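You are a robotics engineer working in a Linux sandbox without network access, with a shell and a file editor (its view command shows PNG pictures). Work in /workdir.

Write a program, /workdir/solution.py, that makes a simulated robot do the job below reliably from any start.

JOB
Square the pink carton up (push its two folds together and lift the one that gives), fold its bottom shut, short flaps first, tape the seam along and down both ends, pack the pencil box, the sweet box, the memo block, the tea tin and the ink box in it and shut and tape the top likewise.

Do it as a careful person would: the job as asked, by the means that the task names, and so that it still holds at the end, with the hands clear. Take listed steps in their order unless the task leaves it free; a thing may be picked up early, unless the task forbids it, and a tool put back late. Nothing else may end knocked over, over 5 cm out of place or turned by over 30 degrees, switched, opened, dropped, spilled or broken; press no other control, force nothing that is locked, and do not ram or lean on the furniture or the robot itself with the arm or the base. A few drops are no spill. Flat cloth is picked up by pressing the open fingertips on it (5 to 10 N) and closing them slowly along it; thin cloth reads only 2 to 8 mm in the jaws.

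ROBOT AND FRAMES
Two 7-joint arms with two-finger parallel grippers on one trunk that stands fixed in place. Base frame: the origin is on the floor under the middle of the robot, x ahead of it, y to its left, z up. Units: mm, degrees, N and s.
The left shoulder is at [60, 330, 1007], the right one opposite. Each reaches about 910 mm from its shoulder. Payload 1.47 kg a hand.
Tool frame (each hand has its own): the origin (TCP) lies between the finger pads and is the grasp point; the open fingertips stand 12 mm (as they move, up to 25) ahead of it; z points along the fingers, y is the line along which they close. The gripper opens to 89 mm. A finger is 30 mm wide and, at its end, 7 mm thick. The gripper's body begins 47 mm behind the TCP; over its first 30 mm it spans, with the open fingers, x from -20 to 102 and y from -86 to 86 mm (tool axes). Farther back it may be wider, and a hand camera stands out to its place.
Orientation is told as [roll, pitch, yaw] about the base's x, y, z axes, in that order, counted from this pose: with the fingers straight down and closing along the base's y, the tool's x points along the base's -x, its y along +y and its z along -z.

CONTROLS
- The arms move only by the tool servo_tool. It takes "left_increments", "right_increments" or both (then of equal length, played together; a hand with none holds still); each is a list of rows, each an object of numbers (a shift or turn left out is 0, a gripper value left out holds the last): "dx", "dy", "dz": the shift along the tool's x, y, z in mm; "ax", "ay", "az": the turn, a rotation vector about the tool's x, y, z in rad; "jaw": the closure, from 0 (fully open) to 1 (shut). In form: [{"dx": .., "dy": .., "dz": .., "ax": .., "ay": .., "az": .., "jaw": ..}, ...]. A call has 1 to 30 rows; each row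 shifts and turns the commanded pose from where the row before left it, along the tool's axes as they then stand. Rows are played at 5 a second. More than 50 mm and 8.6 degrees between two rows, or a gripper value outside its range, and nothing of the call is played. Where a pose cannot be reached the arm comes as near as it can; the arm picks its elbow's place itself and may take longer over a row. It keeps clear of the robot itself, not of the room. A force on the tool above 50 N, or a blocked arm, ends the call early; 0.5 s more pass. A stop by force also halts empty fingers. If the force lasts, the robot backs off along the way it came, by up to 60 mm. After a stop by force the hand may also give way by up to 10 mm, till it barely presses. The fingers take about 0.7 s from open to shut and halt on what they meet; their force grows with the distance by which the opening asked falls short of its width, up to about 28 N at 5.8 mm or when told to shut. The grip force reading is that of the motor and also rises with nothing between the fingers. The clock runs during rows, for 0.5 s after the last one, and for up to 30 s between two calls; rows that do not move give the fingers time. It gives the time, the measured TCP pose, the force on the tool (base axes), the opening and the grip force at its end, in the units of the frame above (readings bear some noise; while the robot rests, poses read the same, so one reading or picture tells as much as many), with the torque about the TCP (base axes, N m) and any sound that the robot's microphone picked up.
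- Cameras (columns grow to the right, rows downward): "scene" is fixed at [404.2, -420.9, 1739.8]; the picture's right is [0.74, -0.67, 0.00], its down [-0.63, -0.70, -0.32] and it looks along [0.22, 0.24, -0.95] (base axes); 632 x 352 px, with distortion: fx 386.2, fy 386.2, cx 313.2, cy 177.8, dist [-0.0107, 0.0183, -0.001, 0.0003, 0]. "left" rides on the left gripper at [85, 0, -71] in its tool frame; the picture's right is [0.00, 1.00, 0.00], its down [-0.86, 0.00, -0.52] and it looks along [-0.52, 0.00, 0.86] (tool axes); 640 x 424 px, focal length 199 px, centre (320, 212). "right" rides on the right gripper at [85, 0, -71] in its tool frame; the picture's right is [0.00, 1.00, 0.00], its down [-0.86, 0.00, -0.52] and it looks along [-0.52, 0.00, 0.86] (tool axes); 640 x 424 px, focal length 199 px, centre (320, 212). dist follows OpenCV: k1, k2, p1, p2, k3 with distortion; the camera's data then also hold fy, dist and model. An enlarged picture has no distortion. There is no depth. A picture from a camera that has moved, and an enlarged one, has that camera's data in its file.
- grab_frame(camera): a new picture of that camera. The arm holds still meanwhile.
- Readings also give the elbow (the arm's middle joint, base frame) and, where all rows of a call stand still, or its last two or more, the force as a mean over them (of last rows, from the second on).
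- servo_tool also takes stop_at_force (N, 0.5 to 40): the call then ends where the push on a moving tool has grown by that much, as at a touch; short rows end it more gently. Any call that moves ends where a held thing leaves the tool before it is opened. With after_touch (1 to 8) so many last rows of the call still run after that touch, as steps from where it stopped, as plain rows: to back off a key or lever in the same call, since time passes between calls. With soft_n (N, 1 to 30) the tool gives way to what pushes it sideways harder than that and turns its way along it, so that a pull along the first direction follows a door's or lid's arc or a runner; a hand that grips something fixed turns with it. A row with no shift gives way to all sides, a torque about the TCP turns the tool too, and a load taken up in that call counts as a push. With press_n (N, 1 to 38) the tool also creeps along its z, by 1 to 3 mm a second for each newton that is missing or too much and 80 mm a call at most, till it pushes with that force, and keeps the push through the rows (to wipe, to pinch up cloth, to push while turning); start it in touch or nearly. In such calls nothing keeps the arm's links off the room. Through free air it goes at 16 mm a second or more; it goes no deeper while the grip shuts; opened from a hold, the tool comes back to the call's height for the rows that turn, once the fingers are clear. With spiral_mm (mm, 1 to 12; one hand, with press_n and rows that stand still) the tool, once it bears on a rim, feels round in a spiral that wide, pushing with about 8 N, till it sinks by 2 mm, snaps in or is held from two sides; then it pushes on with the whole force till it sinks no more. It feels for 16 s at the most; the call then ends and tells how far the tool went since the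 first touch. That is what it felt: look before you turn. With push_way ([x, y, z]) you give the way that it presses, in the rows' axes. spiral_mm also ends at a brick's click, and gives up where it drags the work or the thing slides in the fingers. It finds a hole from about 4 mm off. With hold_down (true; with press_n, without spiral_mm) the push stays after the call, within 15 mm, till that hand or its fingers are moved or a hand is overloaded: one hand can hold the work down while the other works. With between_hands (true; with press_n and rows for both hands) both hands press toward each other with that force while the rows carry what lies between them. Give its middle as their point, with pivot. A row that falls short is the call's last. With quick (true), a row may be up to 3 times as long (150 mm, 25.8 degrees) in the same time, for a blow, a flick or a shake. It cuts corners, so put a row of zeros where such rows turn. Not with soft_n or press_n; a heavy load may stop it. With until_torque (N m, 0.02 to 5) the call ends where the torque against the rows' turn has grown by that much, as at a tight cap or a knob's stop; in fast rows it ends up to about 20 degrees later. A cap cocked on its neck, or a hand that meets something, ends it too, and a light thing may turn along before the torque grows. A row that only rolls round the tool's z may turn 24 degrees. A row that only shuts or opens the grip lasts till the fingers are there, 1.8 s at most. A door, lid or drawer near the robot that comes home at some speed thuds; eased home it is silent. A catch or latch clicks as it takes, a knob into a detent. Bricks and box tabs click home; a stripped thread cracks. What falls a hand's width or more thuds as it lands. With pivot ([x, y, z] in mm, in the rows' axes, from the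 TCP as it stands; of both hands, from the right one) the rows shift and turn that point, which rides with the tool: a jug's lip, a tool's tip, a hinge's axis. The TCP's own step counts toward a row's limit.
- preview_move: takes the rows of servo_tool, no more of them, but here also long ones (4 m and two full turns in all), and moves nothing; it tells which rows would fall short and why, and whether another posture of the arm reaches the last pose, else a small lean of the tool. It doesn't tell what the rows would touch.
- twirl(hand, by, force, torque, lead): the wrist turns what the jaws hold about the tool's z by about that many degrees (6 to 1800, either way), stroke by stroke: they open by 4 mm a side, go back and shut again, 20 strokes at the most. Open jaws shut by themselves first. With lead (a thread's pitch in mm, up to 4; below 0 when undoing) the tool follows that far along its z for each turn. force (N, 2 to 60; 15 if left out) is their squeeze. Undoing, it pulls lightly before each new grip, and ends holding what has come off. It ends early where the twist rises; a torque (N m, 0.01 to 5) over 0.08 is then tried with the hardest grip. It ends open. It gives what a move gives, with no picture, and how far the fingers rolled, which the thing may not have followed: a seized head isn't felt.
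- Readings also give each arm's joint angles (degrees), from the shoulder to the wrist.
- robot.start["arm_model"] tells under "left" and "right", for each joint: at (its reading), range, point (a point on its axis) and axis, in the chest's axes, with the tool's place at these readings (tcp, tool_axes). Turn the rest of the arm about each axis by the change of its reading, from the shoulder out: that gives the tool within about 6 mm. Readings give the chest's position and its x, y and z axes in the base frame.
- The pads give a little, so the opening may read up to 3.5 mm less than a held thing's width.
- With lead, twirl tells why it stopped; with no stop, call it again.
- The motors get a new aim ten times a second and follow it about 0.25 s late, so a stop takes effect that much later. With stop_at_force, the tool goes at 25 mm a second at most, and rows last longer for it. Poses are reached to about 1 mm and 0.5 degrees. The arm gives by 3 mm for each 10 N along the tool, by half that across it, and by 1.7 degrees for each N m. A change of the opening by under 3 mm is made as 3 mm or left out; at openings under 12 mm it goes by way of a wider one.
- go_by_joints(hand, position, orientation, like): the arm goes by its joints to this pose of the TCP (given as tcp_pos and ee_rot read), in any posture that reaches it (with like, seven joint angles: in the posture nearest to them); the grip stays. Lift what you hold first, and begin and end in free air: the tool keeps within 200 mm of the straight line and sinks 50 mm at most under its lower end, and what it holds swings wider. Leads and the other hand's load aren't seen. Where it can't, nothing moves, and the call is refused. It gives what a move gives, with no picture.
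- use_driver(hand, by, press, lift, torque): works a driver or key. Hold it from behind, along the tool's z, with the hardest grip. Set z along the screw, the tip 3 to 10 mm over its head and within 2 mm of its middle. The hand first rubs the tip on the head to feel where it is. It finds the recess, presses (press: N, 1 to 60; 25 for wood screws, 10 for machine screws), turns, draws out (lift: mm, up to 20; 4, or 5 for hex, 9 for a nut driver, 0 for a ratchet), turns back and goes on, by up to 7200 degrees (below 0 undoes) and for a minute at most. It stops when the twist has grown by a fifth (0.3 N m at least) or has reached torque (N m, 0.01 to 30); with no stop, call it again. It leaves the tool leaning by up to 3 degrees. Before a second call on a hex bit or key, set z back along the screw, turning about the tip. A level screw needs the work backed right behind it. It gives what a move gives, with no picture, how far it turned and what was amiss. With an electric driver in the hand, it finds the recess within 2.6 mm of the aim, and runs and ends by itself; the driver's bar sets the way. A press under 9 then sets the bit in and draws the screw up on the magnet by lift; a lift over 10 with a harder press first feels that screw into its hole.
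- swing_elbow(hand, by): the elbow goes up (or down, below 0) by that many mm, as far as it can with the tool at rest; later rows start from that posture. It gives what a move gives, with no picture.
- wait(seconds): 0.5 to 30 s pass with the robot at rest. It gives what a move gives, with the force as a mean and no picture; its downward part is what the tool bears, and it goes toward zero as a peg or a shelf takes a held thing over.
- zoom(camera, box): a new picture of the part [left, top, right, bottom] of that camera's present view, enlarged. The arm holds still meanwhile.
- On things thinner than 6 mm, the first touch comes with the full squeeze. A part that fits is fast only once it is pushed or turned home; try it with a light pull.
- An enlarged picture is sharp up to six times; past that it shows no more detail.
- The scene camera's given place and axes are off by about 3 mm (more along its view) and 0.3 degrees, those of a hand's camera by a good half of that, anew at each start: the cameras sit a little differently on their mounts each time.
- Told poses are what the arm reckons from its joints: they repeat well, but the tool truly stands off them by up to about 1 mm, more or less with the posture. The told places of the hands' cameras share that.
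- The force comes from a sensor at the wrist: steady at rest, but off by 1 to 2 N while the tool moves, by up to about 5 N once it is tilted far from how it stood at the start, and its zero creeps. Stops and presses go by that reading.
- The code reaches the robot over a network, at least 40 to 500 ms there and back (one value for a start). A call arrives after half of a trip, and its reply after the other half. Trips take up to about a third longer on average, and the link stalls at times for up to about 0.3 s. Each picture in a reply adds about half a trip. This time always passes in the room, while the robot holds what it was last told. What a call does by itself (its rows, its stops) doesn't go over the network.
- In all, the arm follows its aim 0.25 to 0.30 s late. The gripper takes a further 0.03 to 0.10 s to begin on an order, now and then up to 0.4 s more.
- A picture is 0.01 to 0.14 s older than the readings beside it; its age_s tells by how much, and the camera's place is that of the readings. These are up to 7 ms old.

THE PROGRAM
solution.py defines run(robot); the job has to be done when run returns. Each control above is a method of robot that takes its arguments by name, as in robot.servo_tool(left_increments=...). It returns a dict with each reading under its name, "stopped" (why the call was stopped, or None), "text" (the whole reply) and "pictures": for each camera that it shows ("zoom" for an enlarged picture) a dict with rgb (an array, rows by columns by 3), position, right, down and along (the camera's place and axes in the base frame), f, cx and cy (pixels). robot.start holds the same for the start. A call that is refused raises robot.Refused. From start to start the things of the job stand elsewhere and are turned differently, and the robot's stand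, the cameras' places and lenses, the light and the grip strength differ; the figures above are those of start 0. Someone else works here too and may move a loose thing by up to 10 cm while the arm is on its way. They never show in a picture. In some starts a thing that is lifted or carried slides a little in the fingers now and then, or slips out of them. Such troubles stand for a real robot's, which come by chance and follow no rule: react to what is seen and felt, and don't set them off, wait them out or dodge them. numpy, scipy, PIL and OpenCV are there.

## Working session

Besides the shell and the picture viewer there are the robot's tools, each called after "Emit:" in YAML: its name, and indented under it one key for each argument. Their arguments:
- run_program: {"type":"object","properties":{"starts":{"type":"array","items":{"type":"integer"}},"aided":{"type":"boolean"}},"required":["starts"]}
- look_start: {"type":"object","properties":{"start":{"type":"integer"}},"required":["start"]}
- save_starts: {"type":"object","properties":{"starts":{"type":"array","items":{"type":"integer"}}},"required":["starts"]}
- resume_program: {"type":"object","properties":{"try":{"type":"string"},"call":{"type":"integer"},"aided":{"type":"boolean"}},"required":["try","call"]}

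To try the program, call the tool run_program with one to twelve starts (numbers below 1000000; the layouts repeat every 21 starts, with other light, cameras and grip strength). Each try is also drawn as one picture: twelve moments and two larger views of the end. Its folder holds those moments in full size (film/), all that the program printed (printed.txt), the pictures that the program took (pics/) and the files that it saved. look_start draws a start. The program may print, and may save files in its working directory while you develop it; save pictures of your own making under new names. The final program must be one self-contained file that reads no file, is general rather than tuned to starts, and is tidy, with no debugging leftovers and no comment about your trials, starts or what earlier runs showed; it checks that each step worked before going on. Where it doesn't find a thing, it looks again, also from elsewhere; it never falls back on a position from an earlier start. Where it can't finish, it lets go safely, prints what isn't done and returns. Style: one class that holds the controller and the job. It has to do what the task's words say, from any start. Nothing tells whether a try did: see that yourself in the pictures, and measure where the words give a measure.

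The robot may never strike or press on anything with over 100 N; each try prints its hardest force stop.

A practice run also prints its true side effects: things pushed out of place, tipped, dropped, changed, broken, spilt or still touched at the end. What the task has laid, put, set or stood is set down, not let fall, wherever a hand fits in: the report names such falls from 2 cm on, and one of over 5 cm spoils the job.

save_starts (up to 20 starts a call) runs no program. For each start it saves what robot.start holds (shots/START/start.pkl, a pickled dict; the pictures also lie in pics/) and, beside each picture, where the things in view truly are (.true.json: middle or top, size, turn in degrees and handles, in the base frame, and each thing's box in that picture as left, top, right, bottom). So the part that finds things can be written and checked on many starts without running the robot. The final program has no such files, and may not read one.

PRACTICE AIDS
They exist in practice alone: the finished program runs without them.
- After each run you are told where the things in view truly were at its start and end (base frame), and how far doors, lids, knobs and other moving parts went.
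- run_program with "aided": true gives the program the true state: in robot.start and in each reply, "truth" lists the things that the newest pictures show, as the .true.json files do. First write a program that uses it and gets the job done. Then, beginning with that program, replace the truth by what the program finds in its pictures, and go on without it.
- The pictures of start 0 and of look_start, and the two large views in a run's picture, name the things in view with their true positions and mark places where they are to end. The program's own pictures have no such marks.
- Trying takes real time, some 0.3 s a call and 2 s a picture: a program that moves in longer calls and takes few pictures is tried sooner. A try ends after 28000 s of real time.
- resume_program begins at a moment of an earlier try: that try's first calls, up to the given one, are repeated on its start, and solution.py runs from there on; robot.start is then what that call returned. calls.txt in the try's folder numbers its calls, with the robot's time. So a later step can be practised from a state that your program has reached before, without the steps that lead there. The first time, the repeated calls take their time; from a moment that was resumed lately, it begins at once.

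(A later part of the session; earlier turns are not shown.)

View /workdir/g0.png

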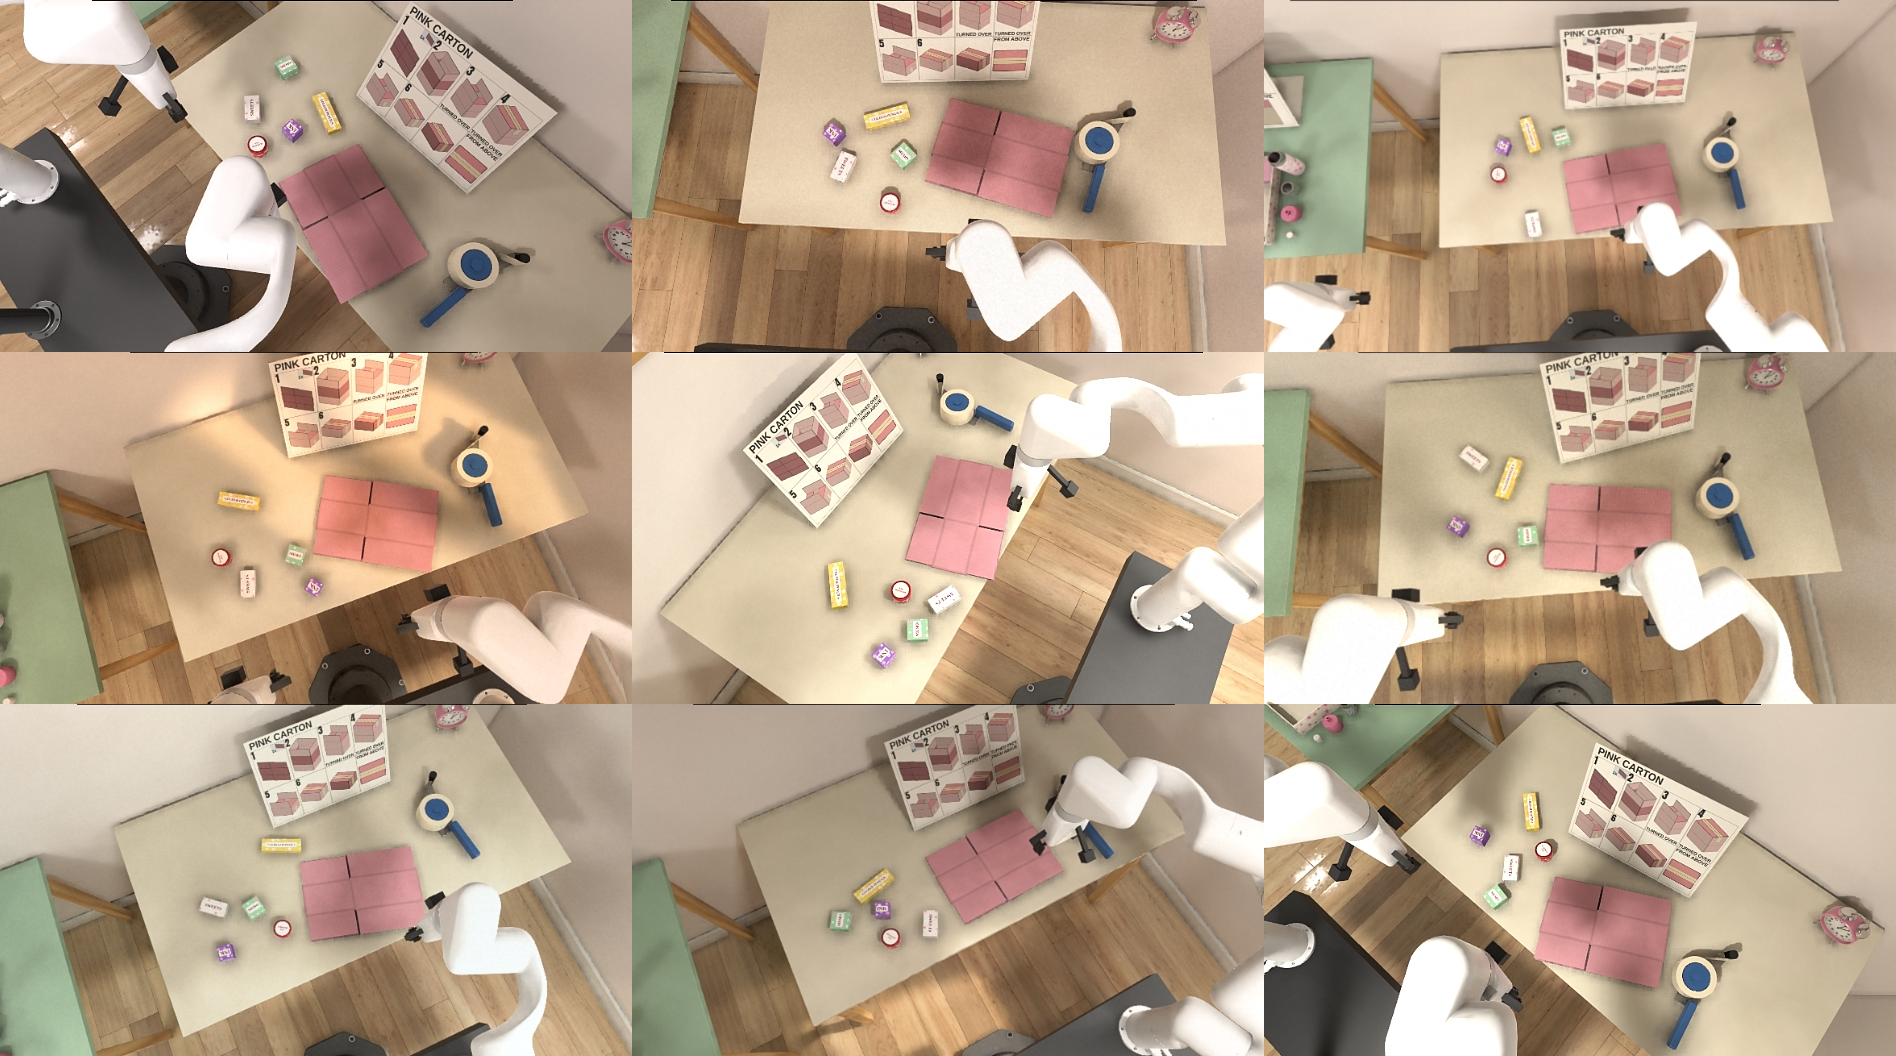

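View /workdir/g1.png

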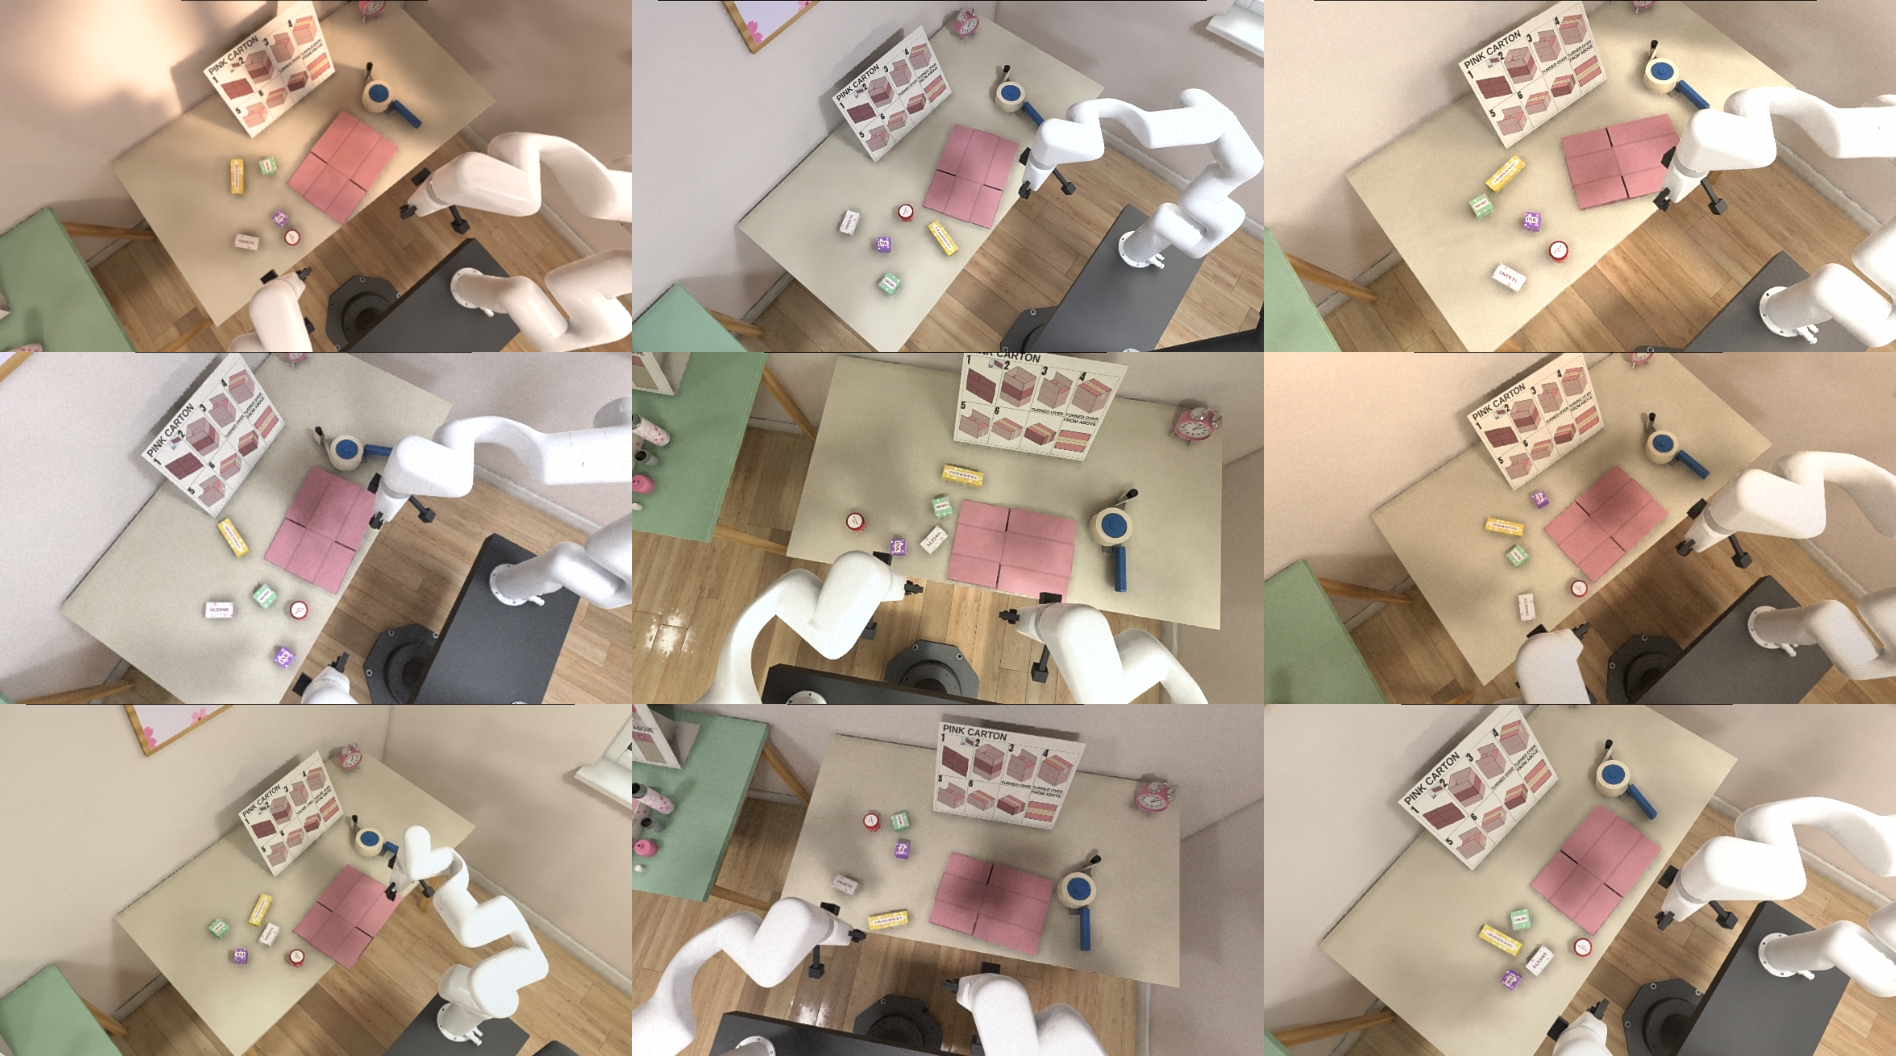

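```bash
cd /workdir; cat > solution.py <<'EOF'
import numpy as np, cv2
from scipy.spatial.transform import Rotation as Rot
R0=np.diag([-1.,1,-1])
def rpy2R(r): return Rot.from_euler('xyz',r,degrees=True).as_matrix()@R0
def run(robot):
    s=robot.start
    print(s.get('truth'))
    def save(r,n,cam):
        cv2.imwrite(n+'.png',r['pictures'][cam]['rgb'][...,::-1])
    save(robot.zoom(camera='scene',box=[350,0,570,200]),'card','zoom')
    save(robot.zoom(camera='scene',box=[410,230,550,335]),'gun','zoom')
    save(robot.zoom(camera='scene',box=[270,130,440,310]),'carton','zoom')
    def go(h,p,rpy):
        nonlocal s
        p0=np.array(s[h+'_tcp_pos']);Ra=rpy2R(s[h+'_ee_rot']);Rb=rpy2R(rpy)
        rv=Rot.from_matrix(Ra.T@Rb).as_rotvec()
        n=int(max(np.linalg.norm(p-p0)/40,np.linalg.norm(rv)/0.13))+1
        rows=[]
        for i in range(n):
            Ri=Ra@Rot.from_rotvec(rv*i/n).as_matrix()
            d=Ri.T@(np.array(p)-p0)/n
            rows.append(dict(dx=d[0],dy=d[1],dz=d[2],ax=rv[0]/n,ay=rv[1]/n,az=rv[2]/n))
        s=robot.servo_tool(**{h+'_increments':rows})
        print(s['text'], list(s['pictures']))
    go('right',np.array([640,-600,930.]),[0,0,0])
    save(robot.grab_frame(camera='right'),'r1','right')
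    save(robot.zoom(camera='right',box=[200,120,440,330]),'r1z','zoom')
    go('right',np.array([720,-620,860.]),[0,0,0])
    r=robot.grab_frame(camera='right');print(r.get('truth'))
    save(r,'r2','right')
    save(robot.zoom(camera='right',box=[200,120,440,330]),'r2z','zoom')
    go('right',np.array([700,-300,980.]),[0,0,0])
    go('right',np.array([760,-300,980.]),[0,-40,0])
    save(robot.grab_frame(camera='right'),'r3','right')
    save(robot.zoom(camera='right',box=[160,100,480,330]),'r3z','zoom')
EOF
```

```text
(no output)
```

Emit:
run_program:
  starts: [0]
  aided: true

```text
start 0: the program ran to its end; ended at 15 s after 13 calls; force stops 0; side effects: none; picture: runs/002_start0/film.png
truly, at the start (base frame, mm): pink carton middle [647.0, -247.0, 742.0], turned -104.0 degrees; pencil box middle [791.0, -51.0, 751.0], turned -111.0 degrees; pink carton inside top [604.0, -235.0, 818.0], turned -104.0 degrees; sweet box middle [639.0, 101.0, 753.0], turned 53.0 degrees; memo block middle [803.0, 141.0, 755.0], turned -12.0 degrees; tea tin middle [575.0, -3.0, 759.0], turned 157.0 degrees; ink box middle [678.0, -31.0, 760.0], turned 94.0 degrees; pink carton front bottom flap middle [561.0, -224.0, 742.0], turned to 0.0 degrees (shut 90.0, open 0.0); pink carton left bottom flap middle [573.0, -196.0, 748.0], turned to 0.0 degrees (shut 90.0, open 0.0); pink carton back bottom flap middle [524.0, -370.0, 751.0], turned to 0.0 degrees (shut 90.0, open 0.0); pink carton right bottom flap middle [520.0, -400.0, 744.0], turned to -0.0 degrees (shut 90.0, open 0.0); pink carton left wall middle [655.0, -217.0, 748.0], turned to 2.0 degrees (shut 90.0, open 0.0); pink carton back wall middle [610.0, -392.0, 751.0], turned to 178.0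 degrees (shut 90.0, open 0.0); pink carton left top flap middle [737.0, -239.0, 748.0], turned to 0.0 degrees (shut 90.0, open 0.0); pink carton front top flap middle [733.0, -269.0, 742.0], turned to 0.0 degrees (shut 90.0, open 0.0); pink carton back top flap middle [696.0, -414.0, 751.0], turned to 0.0 degrees (shut 90.0, open 0.0)
truly, at the end (base frame, mm): pink carton middle [647.0, -247.0, 742.0], turned -104.0 degrees; pencil box middle [791.0, -51.0, 751.0], turned -111.0 degrees; pink carton inside top [604.0, -235.0, 818.0], turned -104.0 degrees; sweet box middle [639.0, 101.0, 753.0], turned 53.0 degrees; memo block middle [803.0, 141.0, 755.0], turned -12.0 degrees; tea tin middle [575.0, -3.0, 759.0], turned 157.0 degrees; ink box middle [678.0, -31.0, 760.0], turned 94.0 degrees; pink carton left top flap middle [737.0, -239.0, 748.0], turned to 0.0 degrees (shut 90.0, open 0.0); pink carton front top flap middle [733.0, -269.0, 742.0], turned to 0.0 degrees (shut 90.0, open 0.0); pink carton back top flap middle [696.0, -414.0, 751.0], turned to 0.0 degrees (shut 90.0, open 0.0); pink carton left wall middle [655.0, -217.0, 748.0], turned to 2.0 degrees (shut 90.0, open 0.0); leaflet middle [999.0, -270.0, 873.0], turned -88.0 degrees; pink carton back wall middle [610.0, -392.0, 751.0], turned to 178.0 degrees (shut 90.0, open 0.0); pink carton left bottom flap middle [573.0, -196.0, 748.0], turned to 0.0 degrees (shut 90.0, open 0.0); pink carton front bottom flap middle [561.0, -224.0, 742.0], turned to 0.0 degrees (shut 90.0, open 0.0); pink carton back bottom flap middle [524.0, -370.0, 751.0], turned to 0.0 degrees (shut 90.0, open 0.0)
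truly, parts that move: pink carton front bottom flap turns from 90 (shut) to 0 (open) degrees: 0 at the start, 0 to 0 on the way, 0 at the end; pink carton left bottom flap turns from 90 (shut) to 0 (open) degrees: 0 at the start, 0 to 0 on the way, 0 at the end; pink carton back bottom flap turns from 90 (shut) to 0 (open) degrees: 0 at the start, 0 to 0 on the way, 0 at the end; pink carton right bottom flap turns from 90 (shut) to 0 (open) degrees: -0 at the start, -0 to -0 on the way, -0 at the end; pink carton left wall turns from 90 (shut) to 0 (open) degrees: 2 at the start, 2 to 2 on the way, 2 at the end; pink carton back wall turns from 90 (shut) to 0 (open) degrees: 178 at the start, 178 to 178 on the way, 178 at the end; pink carton left top flap turns from 90 (shut) to 0 (open) degrees: 0 at the start, 0 to 0 on the way, 0 at the end; pink carton front top flap turns from 90 (shut) to 0 (open) degrees: 0 at the start, 0 to 0 on the way, 0 at the end
: [-0.97, 0.25, 0.0], 'pivot': [584.0, -493.0, 749.0], 'now': 178.0, 'shut_open': [90.0, 0.0]}, {'name': 'pink carton right bottom flap', 'centre': [520.0, -400.0, 744.0], 'handles': [[497.0, -369.0, 744.0]], 'moves': 'turns', 'axis': [0.25, 0.97, -0.03], 'pivot': [557.0, -409.0, 744.0], 'now': -0.0, 'shut_open': [90.0, 0.0]}, {'name': 'pink carton back bottom flap', 'centre': [524.0, -370.0, 751.0], 'handles': [[487.0, -395.0, 751.0]], 'moves': 'turns', 'axis': [-0.25, -0.97, 0.0], 'pivot': [561.0, -379.0, 751.0], 'now': 0.0, 'shut_open': [90.0, 0.0]}, {'name': 'pink carton front top flap', 'centre': [733.0, -269.0, 742.0], 'handles': [[762.0, -276.0, 742.0]], 'moves': 'turns', 'axis': [-0.25, -0.97, 0.0], 'pivot': [697.0, -259.0, 742.0], 'now': 0.0, 'shut_open': [90.0, 0.0]}, {'name': 'pink carton left top flap',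 'centre': [737.0, -239.0, 748.0], 'handles': [[766.0, -246.0, 748.0]], 'moves': 'turns', 'axis': [0.25, 0.97, -0.03], 'pivot': [700.0, -229.0, 748.0], 'now': 0.0, 'shut_open': [90.0, 0.0]}]
t: 11.1
left_tcp_pos: [452.3, 97.8, 1022.0]
left_ee_rot: [0.0, 0.0, 0.0]
left_wrist_force: [0.7, 0.1, 0.2]
left_torque: [-0.01, 0.1, -0.01]
left_grip_width: 88.7
left_finger_force: 0.0
left_joint angles: [27.6, -4.3, 2.9, 112.6, 0.2, 71.7, -149.6]
left_elbow: [85.9, 313.0, 1303.1]
right_tcp_pos: [700.8, -301.1, 981.5]
right_ee_rot: [0.2, -0.2, 0.0]
right_wrist_force: [0.0, -0.1, -0.6]
right_torque: [0.01, -0.01, 0.0]
right_grip_width: 88.7
right_finger_force: 0.0
right_joint angles: [148.0, -75.3, -73.3, 59.6, -85.2, 111.4, -149.3]
right_elbow: [324.0, -435.0, 1096.0]
right joints allow a turn about the tool's z of: [320.0, -20.0]
chest position: [0.1, 0.0, 1006.9]
chest axes: [[1.0, 0.0, 0.0], [0.0, 1.0, 0.0], [0.0, 0.0, 1.0]] []
t: 13.9
left_tcp_pos: [452.3, 97.8, 1022.0]
left_ee_rot: [0.0, 0.0, 0.0]
left_wrist_force: [0.4, -0.1, 0.0]
left_torque: [0.03, 0.06, 0.0]
left_grip_width: 88.7
left_finger_force: 0.1
left_joint angles: [27.6, -4.3, 2.9, 112.6, 0.2, 71.7, -149.6]
left_elbow: [86.1, 314.0, 1302.9]
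right_tcp_pos: [760.6, -298.8, 979.9]
right_ee_rot: [-0.1, -39.8, 0.0]
right_wrist_force: [0.2, 0.8, 0.0]
right_torque: [-0.08, 0.01, -0.08]
right_grip_width: 88.7
right_finger_force: 0.1
right_joint angles: [126.8, -85.4, -75.2, 97.1, -111.6, 75.6, -134.5]
right_elbow: [274.9, -533.0, 1044.0]
right joints allow a turn about the tool's z of: [320.0, -40.0]
chest position: [0.1, 0.0, 1006.9]
chest axes: [[1.0, 0.0, 0.0], [0.0, 1.0, 0.0], [0.0, 0.0, 1.0]] []
```

```bash
cd /workdir; ls -R runs/002_start0; cat runs/002_start0/calls.txt | cut -c1-200; grep -o "{'name': 'blue tape gun[^}]*}" runs/002_start0/printed.txt;  grep -o "{'name': 'leaflet[^}]*}" runs/002_start0/printed.txt; grep -o "'name': '[a-z ]*'" runs/002_start0/printed.txt | sort | uniq -c
```

```text
runs/002_start0:
calls.txt
card.png
carton.png
film
film.png
gun.png
pics
printed.txt
r1.png
r1z.png
r2.png
r2z.png
r3.png
r3z.png
solution.py

runs/002_start0/film:
00_0s.png
01_0s.png
02_5s.png
03_5s.png
04_5s.png
05_5s.png
06_11s.png
07_11s.png
08_11s.png
09_11s.png
10_15s.png
11_15s.png

runs/002_start0/pics:
000_left.json
000_left.png
000_right.json
000_right.png
000_scene.json
000_scene.png
001_zoom.json
001_zoom.png
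002_zoom.json
002_zoom.png
003_zoom.json
003_zoom.png
005_right.json
005_right.png
007_zoom.json
007_zoom.png
009_right.json
009_right.png
010_zoom.json
010_zoom.png
014_right.json
014_right.png
015_zoom.json
015_zoom.png
1 0.2 s zoom
2 0.7 s zoom
3 1.2 s zoom
4 4.7 s servo_tool
5 5.0 s grab_frame
6 5.5 s zoom
7 6.9 s servo_tool
8 7.2 s grab_frame
9 7.6 s zoom
10 11.1 s servo_tool
11 13.9 s servo_tool
12 14.2 s grab_frame
13 14.7 s zoom
{'name': 'blue tape gun', 'centre': [727.0, -617.0, 769.0], 'size': [307.0, 125.0, 58.0], 'yaw': -5.0, 'tilt': 0, 'foot_top_z': [740.0, 798.0], 'handles': [[632.0, -627.0, 769.0]]}
      1 'name': 'blue tape gun'
      2 'name': 'ink box'
      2 'name': 'memo block'
      2 'name': 'pencil box'
      2 'name': 'pink carton back bottom flap'
      2 'name': 'pink carton back top flap'
      2 'name': 'pink carton back wall'
      1 'name': 'pink carton front bottom flap'
      2 'name': 'pink carton front top flap'
      2 'name': 'pink carton inside'
      1 'name': 'pink carton left bottom flap'
      2 'name': 'pink carton left top flap'
      1 'name': 'pink carton left wall'
      2 'name': 'pink carton right bottom flap'
      1 'name': 'pink carton right top flap'
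      1 'name': 'pink carton right wall'
      2 'name': 'pink carton'
      2 'name': 'sweet box'
      2 'name': 'tea tin'
```

View /workdir/runs/002_start0/film.png

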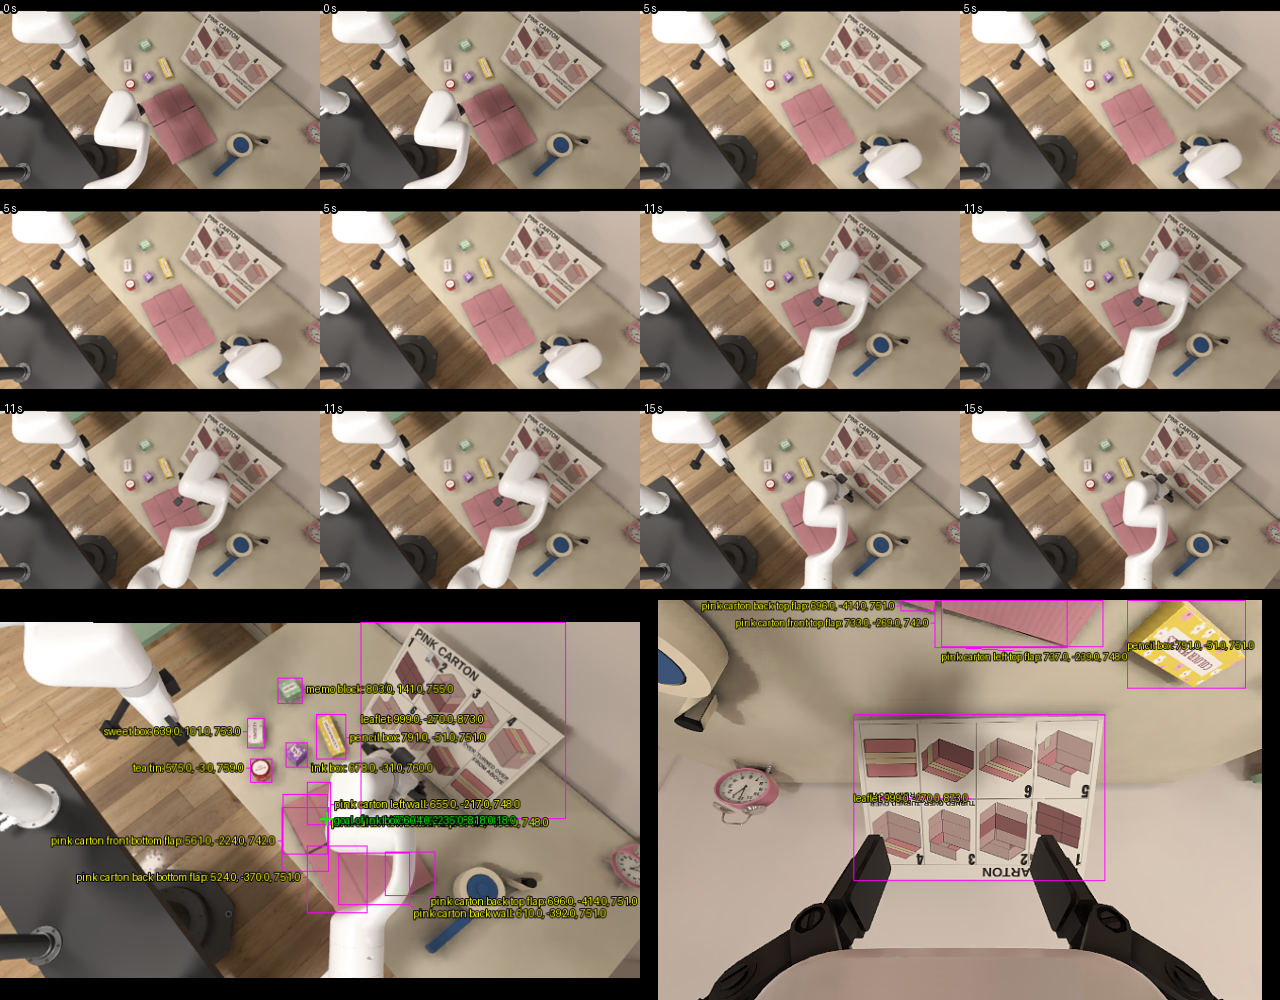

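View /workdir/runs/002_start0/card.png

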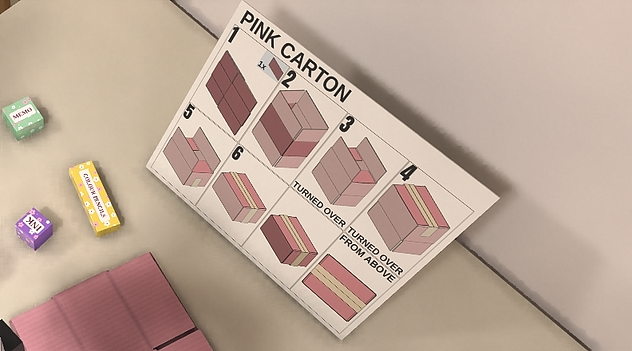

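View /workdir/runs/002_start0/gun.png

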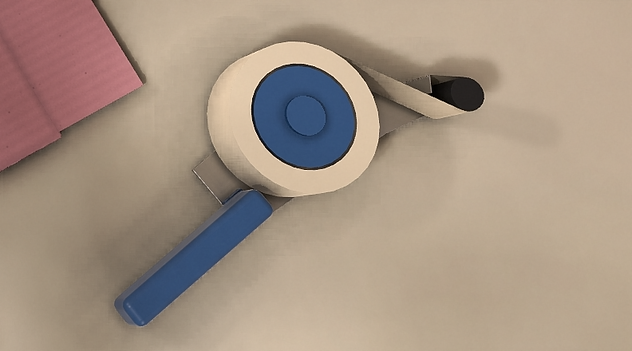

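View /workdir/runs/002_start0/r2.png

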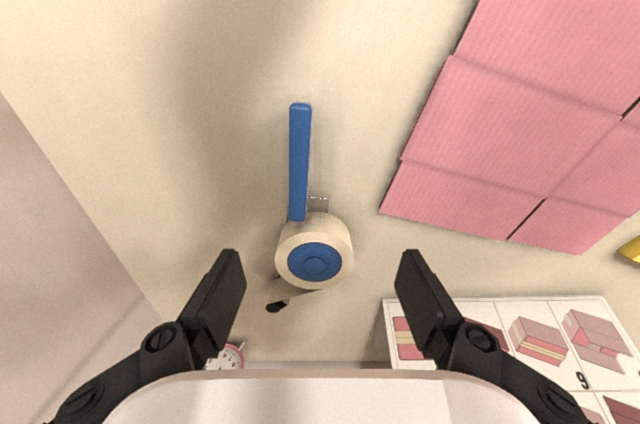

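View /workdir/runs/002_start0/r3z.png

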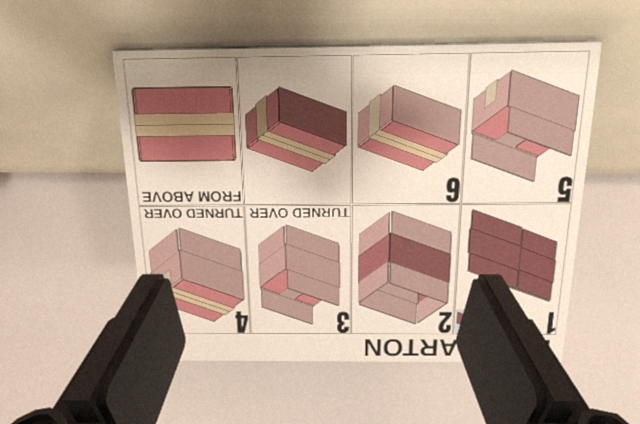

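View /workdir/runs/002_start0/carton.png

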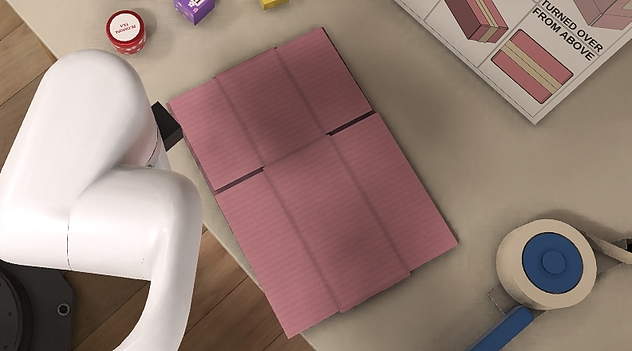

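```bash
cd /workdir; cat > solution.py <<'EOF'
import numpy as np, cv2, pickle
from scipy.spatial.transform import Rotation as Rot
R0=np.diag([-1.,1,-1])
def rpy2R(r): return Rot.from_euler('xyz',r,degrees=True).as_matrix()@R0
def run(robot):
    s=robot.start
    P={}
    def save(r,n,cam):
        cv2.imwrite(n+'.png',r['pictures'][cam]['rgb'][...,::-1]); P[n]=r['pictures'][cam]
    def go(h,p,rpy,jaw=0):
        nonlocal s
        p0=np.array(s[h+'_tcp_pos']);Ra=rpy2R(s[h+'_ee_rot']);Rb=rpy2R(rpy)
        rv=Rot.from_matrix(Ra.T@Rb).as_rotvec()
        n=int(max(np.linalg.norm(p-p0)/40,np.linalg.norm(rv)/0.13))+1
        rows=[]
        for i in range(n):
            Ri=Ra@Rot.from_rotvec(rv*i/n).as_matrix()
            d=Ri.T@(np.array(p)-p0)/n
            rows.append(dict(dx=d[0],dy=d[1],dz=d[2],ax=rv[0]/n,ay=rv[1]/n,az=rv[2]/n,jaw=jaw))
        s=robot.servo_tool(**{h+'_increments':rows})
        print(s[h+'_tcp_pos'],s[h+'_ee_rot'],s['stopped'],s[h+'_joint angles'])
    def shot(n,box=[160,40,480,252]):
        save(robot.grab_frame(camera='right'),n,'right')
        save(robot.zoom(camera='right',box=box),n+'z','zoom')
    go('right',np.array([700,-600,930.]),[0,0,0])
    go('right',np.array([800,-620,860.]),[0,0,0]); shot('a')
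    go('right',np.array([800,-620,880.]),[0,-20,0]); shot('a2')
    go('right',np.array([740,-620,860.]),[0,0,0]); 
    go('right',np.array([740,-520,840.]),[0,0,-90]); shot('b')
    go('right',np.array([790,-540,800.]),[35,0,-90]) if 0 else None
    go('right',np.array([790,-560,830.]),[0,-25,-90]); shot('c')
    go('right',np.array([690,-560,830.]),[0,-25,-90]); shot('c2')
    go('right',np.array([700,-620,900.]),[0,0,0])
    go('right',np.array([690,-700,840.]),[0,0,90]); shot('d')
    go('right',np.array([770,-690,830.]),[0,0,70]); shot('e')
    go('right',np.array([700,-620,900.]),[0,0,0])
    go('right',np.array([600,-560,800.]),[0,-40,-20]); shot('f')
    pickle.dump(P,open('P.pkl','wb'))
EOF
```

```text
(no output)
```

Emit:
run_program:
  starts: [0]

```text
start 0: the program ran to its end; ended at 32 s after 28 calls; force stops 0; side effects: none; picture: runs/003_start0/film.png
truly, at the start (base frame, mm): pink carton middle [647.0, -247.0, 742.0], turned -104.0 degrees; pencil box middle [791.0, -51.0, 751.0], turned -111.0 degrees; pink carton inside top [604.0, -235.0, 818.0], turned -104.0 degrees; sweet box middle [639.0, 101.0, 753.0], turned 53.0 degrees; memo block middle [803.0, 141.0, 755.0], turned -12.0 degrees; tea tin middle [575.0, -3.0, 759.0], turned 157.0 degrees; ink box middle [678.0, -31.0, 760.0], turned 94.0 degrees; pink carton front bottom flap middle [561.0, -224.0, 742.0], turned to 0.0 degrees (shut 90.0, open 0.0); pink carton left bottom flap middle [573.0, -196.0, 748.0], turned to 0.0 degrees (shut 90.0, open 0.0); pink carton back bottom flap middle [524.0, -370.0, 751.0], turned to 0.0 degrees (shut 90.0, open 0.0); pink carton right bottom flap middle [520.0, -400.0, 744.0], turned to -0.0 degrees (shut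 90.0, open 0.0); pink carton left wall middle [655.0, -217.0, 748.0], turned to 2.0 degrees (shut 90.0, open 0.0); pink carton back wall middle [610.0, -392.0, 751.0], turned to 178.0 degrees (shut 90.0, open 0.0); pink carton left top flap middle [737.0, -239.0, 748.0], turned to 0.0 degrees (shut 90.0, open 0.0); pink carton front top flap middle [733.0, -269.0, 742.0], turned to 0.0 degrees (shut 90.0, open 0.0); pink carton back top flap middle [696.0, -414.0, 751.0], turned to 0.0 degrees (shut 90.0, open 0.0)
truly, at the end (base frame, mm): pink carton middle [647.0, -247.0, 742.0], turned -104.0 degrees; pencil box middle [791.0, -51.0, 751.0], turned -111.0 degrees; pink carton inside top [604.0, -235.0, 818.0], turned -104.0 degrees; sweet box middle [639.0, 101.0, 753.0], turned 53.0 degrees; memo block middle [803.0, 141.0, 755.0], turned -12.0 degrees; tea tin middle [575.0, -3.0, 759.0], turned 157.0 degrees; ink box middle [678.0, -31.0, 760.0], turned 94.0 degrees; pink carton right wall middle [603.0, -421.0, 744.0], turned to 2.0 degrees (shut 90.0, open 0.0); pink carton right top flap middle [685.0, -442.0, 744.0], turned to -0.0 degrees (shut 90.0, open 0.0); blue tape gun middle [727.0, -617.0, 769.0], turned -5.0 degrees; pink carton back wall middle [610.0, -392.0, 751.0], turned to 178.0 degrees (shut 90.0, open 0.0); pink carton back top flap middle [696.0, -414.0, 751.0], turned to 0.0 degrees (shut 90.0, open 0.0); pink carton right bottom flap middle [520.0, -400.0, 744.0], turned to -0.0 degrees (shut 90.0, open 0.0); pink carton back bottom flap middle [524.0, -370.0, 751.0], turned to 0.0 degrees (shut 90.0, open 0.0); pink carton front top flap middle [733.0, -269.0, 742.0], turned to 0.0 degrees (shut 90.0, open 0.0); pink carton front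 bottom flap middle [561.0, -224.0, 742.0], turned to 0.0 degrees (shut 90.0, open 0.0)
truly, parts that move: pink carton front bottom flap turns from 90 (shut) to 0 (open) degrees: 0 at the start, 0 to 0 on the way, 0 at the end; pink carton left bottom flap turns from 90 (shut) to 0 (open) degrees: 0 at the start, 0 to 0 on the way, 0 at the end; pink carton back bottom flap turns from 90 (shut) to 0 (open) degrees: 0 at the start, 0 to 0 on the way, 0 at the end; pink carton right bottom flap turns from 90 (shut) to 0 (open) degrees: -0 at the start, -0 to -0 on the way, -0 at the end; pink carton left wall turns from 90 (shut) to 0 (open) degrees: 2 at the start, 2 to 2 on the way, 2 at the end; pink carton back wall turns from 90 (shut) to 0 (open) degrees: 178 at the start, 178 to 178 on the way, 178 at the end; pink carton left top flap turns from 90 (shut) to 0 (open) degrees: 0 at the start, 0 to 0 on the way, 0 at the end; pink carton front top flap turns from 90 (shut) to 0 (open) degrees: 0 at the start, 0 to 0 on the way, 0 at the end
[680.0, -572.9, 933.2] [-0.1, 0.1, 0.0] None [127.8, -80.6, -73.2, 55.4, -91.7, 109.2, -175.7]
[680.9, -573.0, 932.5] [-0.1, 0.1, -0.4] None [128.1, -80.5, -73.4, 55.1, -91.7, 109.1, -175.4]
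[683.7, -574.1, 930.5] [-0.1, -0.6, -0.4] None [127.8, -80.9, -73.4, 55.4, -91.9, 108.2, -175.4]
[684.2, -574.8, 929.3] [-0.1, -0.6, -0.4] None [127.7, -80.4, -74.6, 55.2, -90.9, 107.5, -175.6]
[740.6, -519.9, 840.1] [0.2, 0.0, -90.3] None [141.5, -85.4, -81.9, 42.2, -92.9, 98.6, -85.9]
[762.1, -538.7, 836.0] [0.1, -11.4, -90.1] None [158.5, -84.4, -85.1, 18.2, -104.4, 96.0, -94.3]
[691.4, -559.3, 829.6] [0.2, -24.7, -90.2] None [125.9, -83.0, -89.7, 75.9, -106.5, 100.6, -70.6]
[697.6, -617.0, 894.0] [-1.6, -1.6, -7.1] None [130.1, -81.7, -78.9, 47.3, -93.2, 102.3, -175.2]
[697.0, -617.1, 893.7] [-1.6, -1.6, -6.6] None [129.6, -80.3, -82.2, 47.7, -89.8, 100.8, -175.5]
[697.1, -617.0, 894.1] [-1.6, -1.6, -6.6] None [129.7, -80.3, -82.1, 47.6, -89.8, 100.8, -175.6]
[697.1, -617.0, 894.1] [-1.6, -1.6, -6.6] None [129.7, -80.3, -82.1, 47.6, -89.8, 100.8, -175.6]
[600.3, -559.7, 799.5] [-0.2, -40.1, -20.1] None [78.6, -97.7, -94.3, 126.3, -129.4, 64.0, -127.8]
```

```bash
cd /workdir/runs/003_start0; python3 -c "
import cv2,numpy as np
n=['a','b','c','c2','d','f']
ims=[cv2.imread(x+'.png') for x in n]
cv2.imwrite('/workdir/g0.png',np.vstack([np.hstack(ims[:3]),np.hstack(ims[3:])]))
ims=[cv2.resize(cv2.imread(x+'z.png'),(640,424)) for x in n]
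cv2.imwrite('/workdir/g1.png',np.vstack([np.hstack(ims[:3]),np.hstack(ims[3:])]))
"
```

```text
(no output)
```

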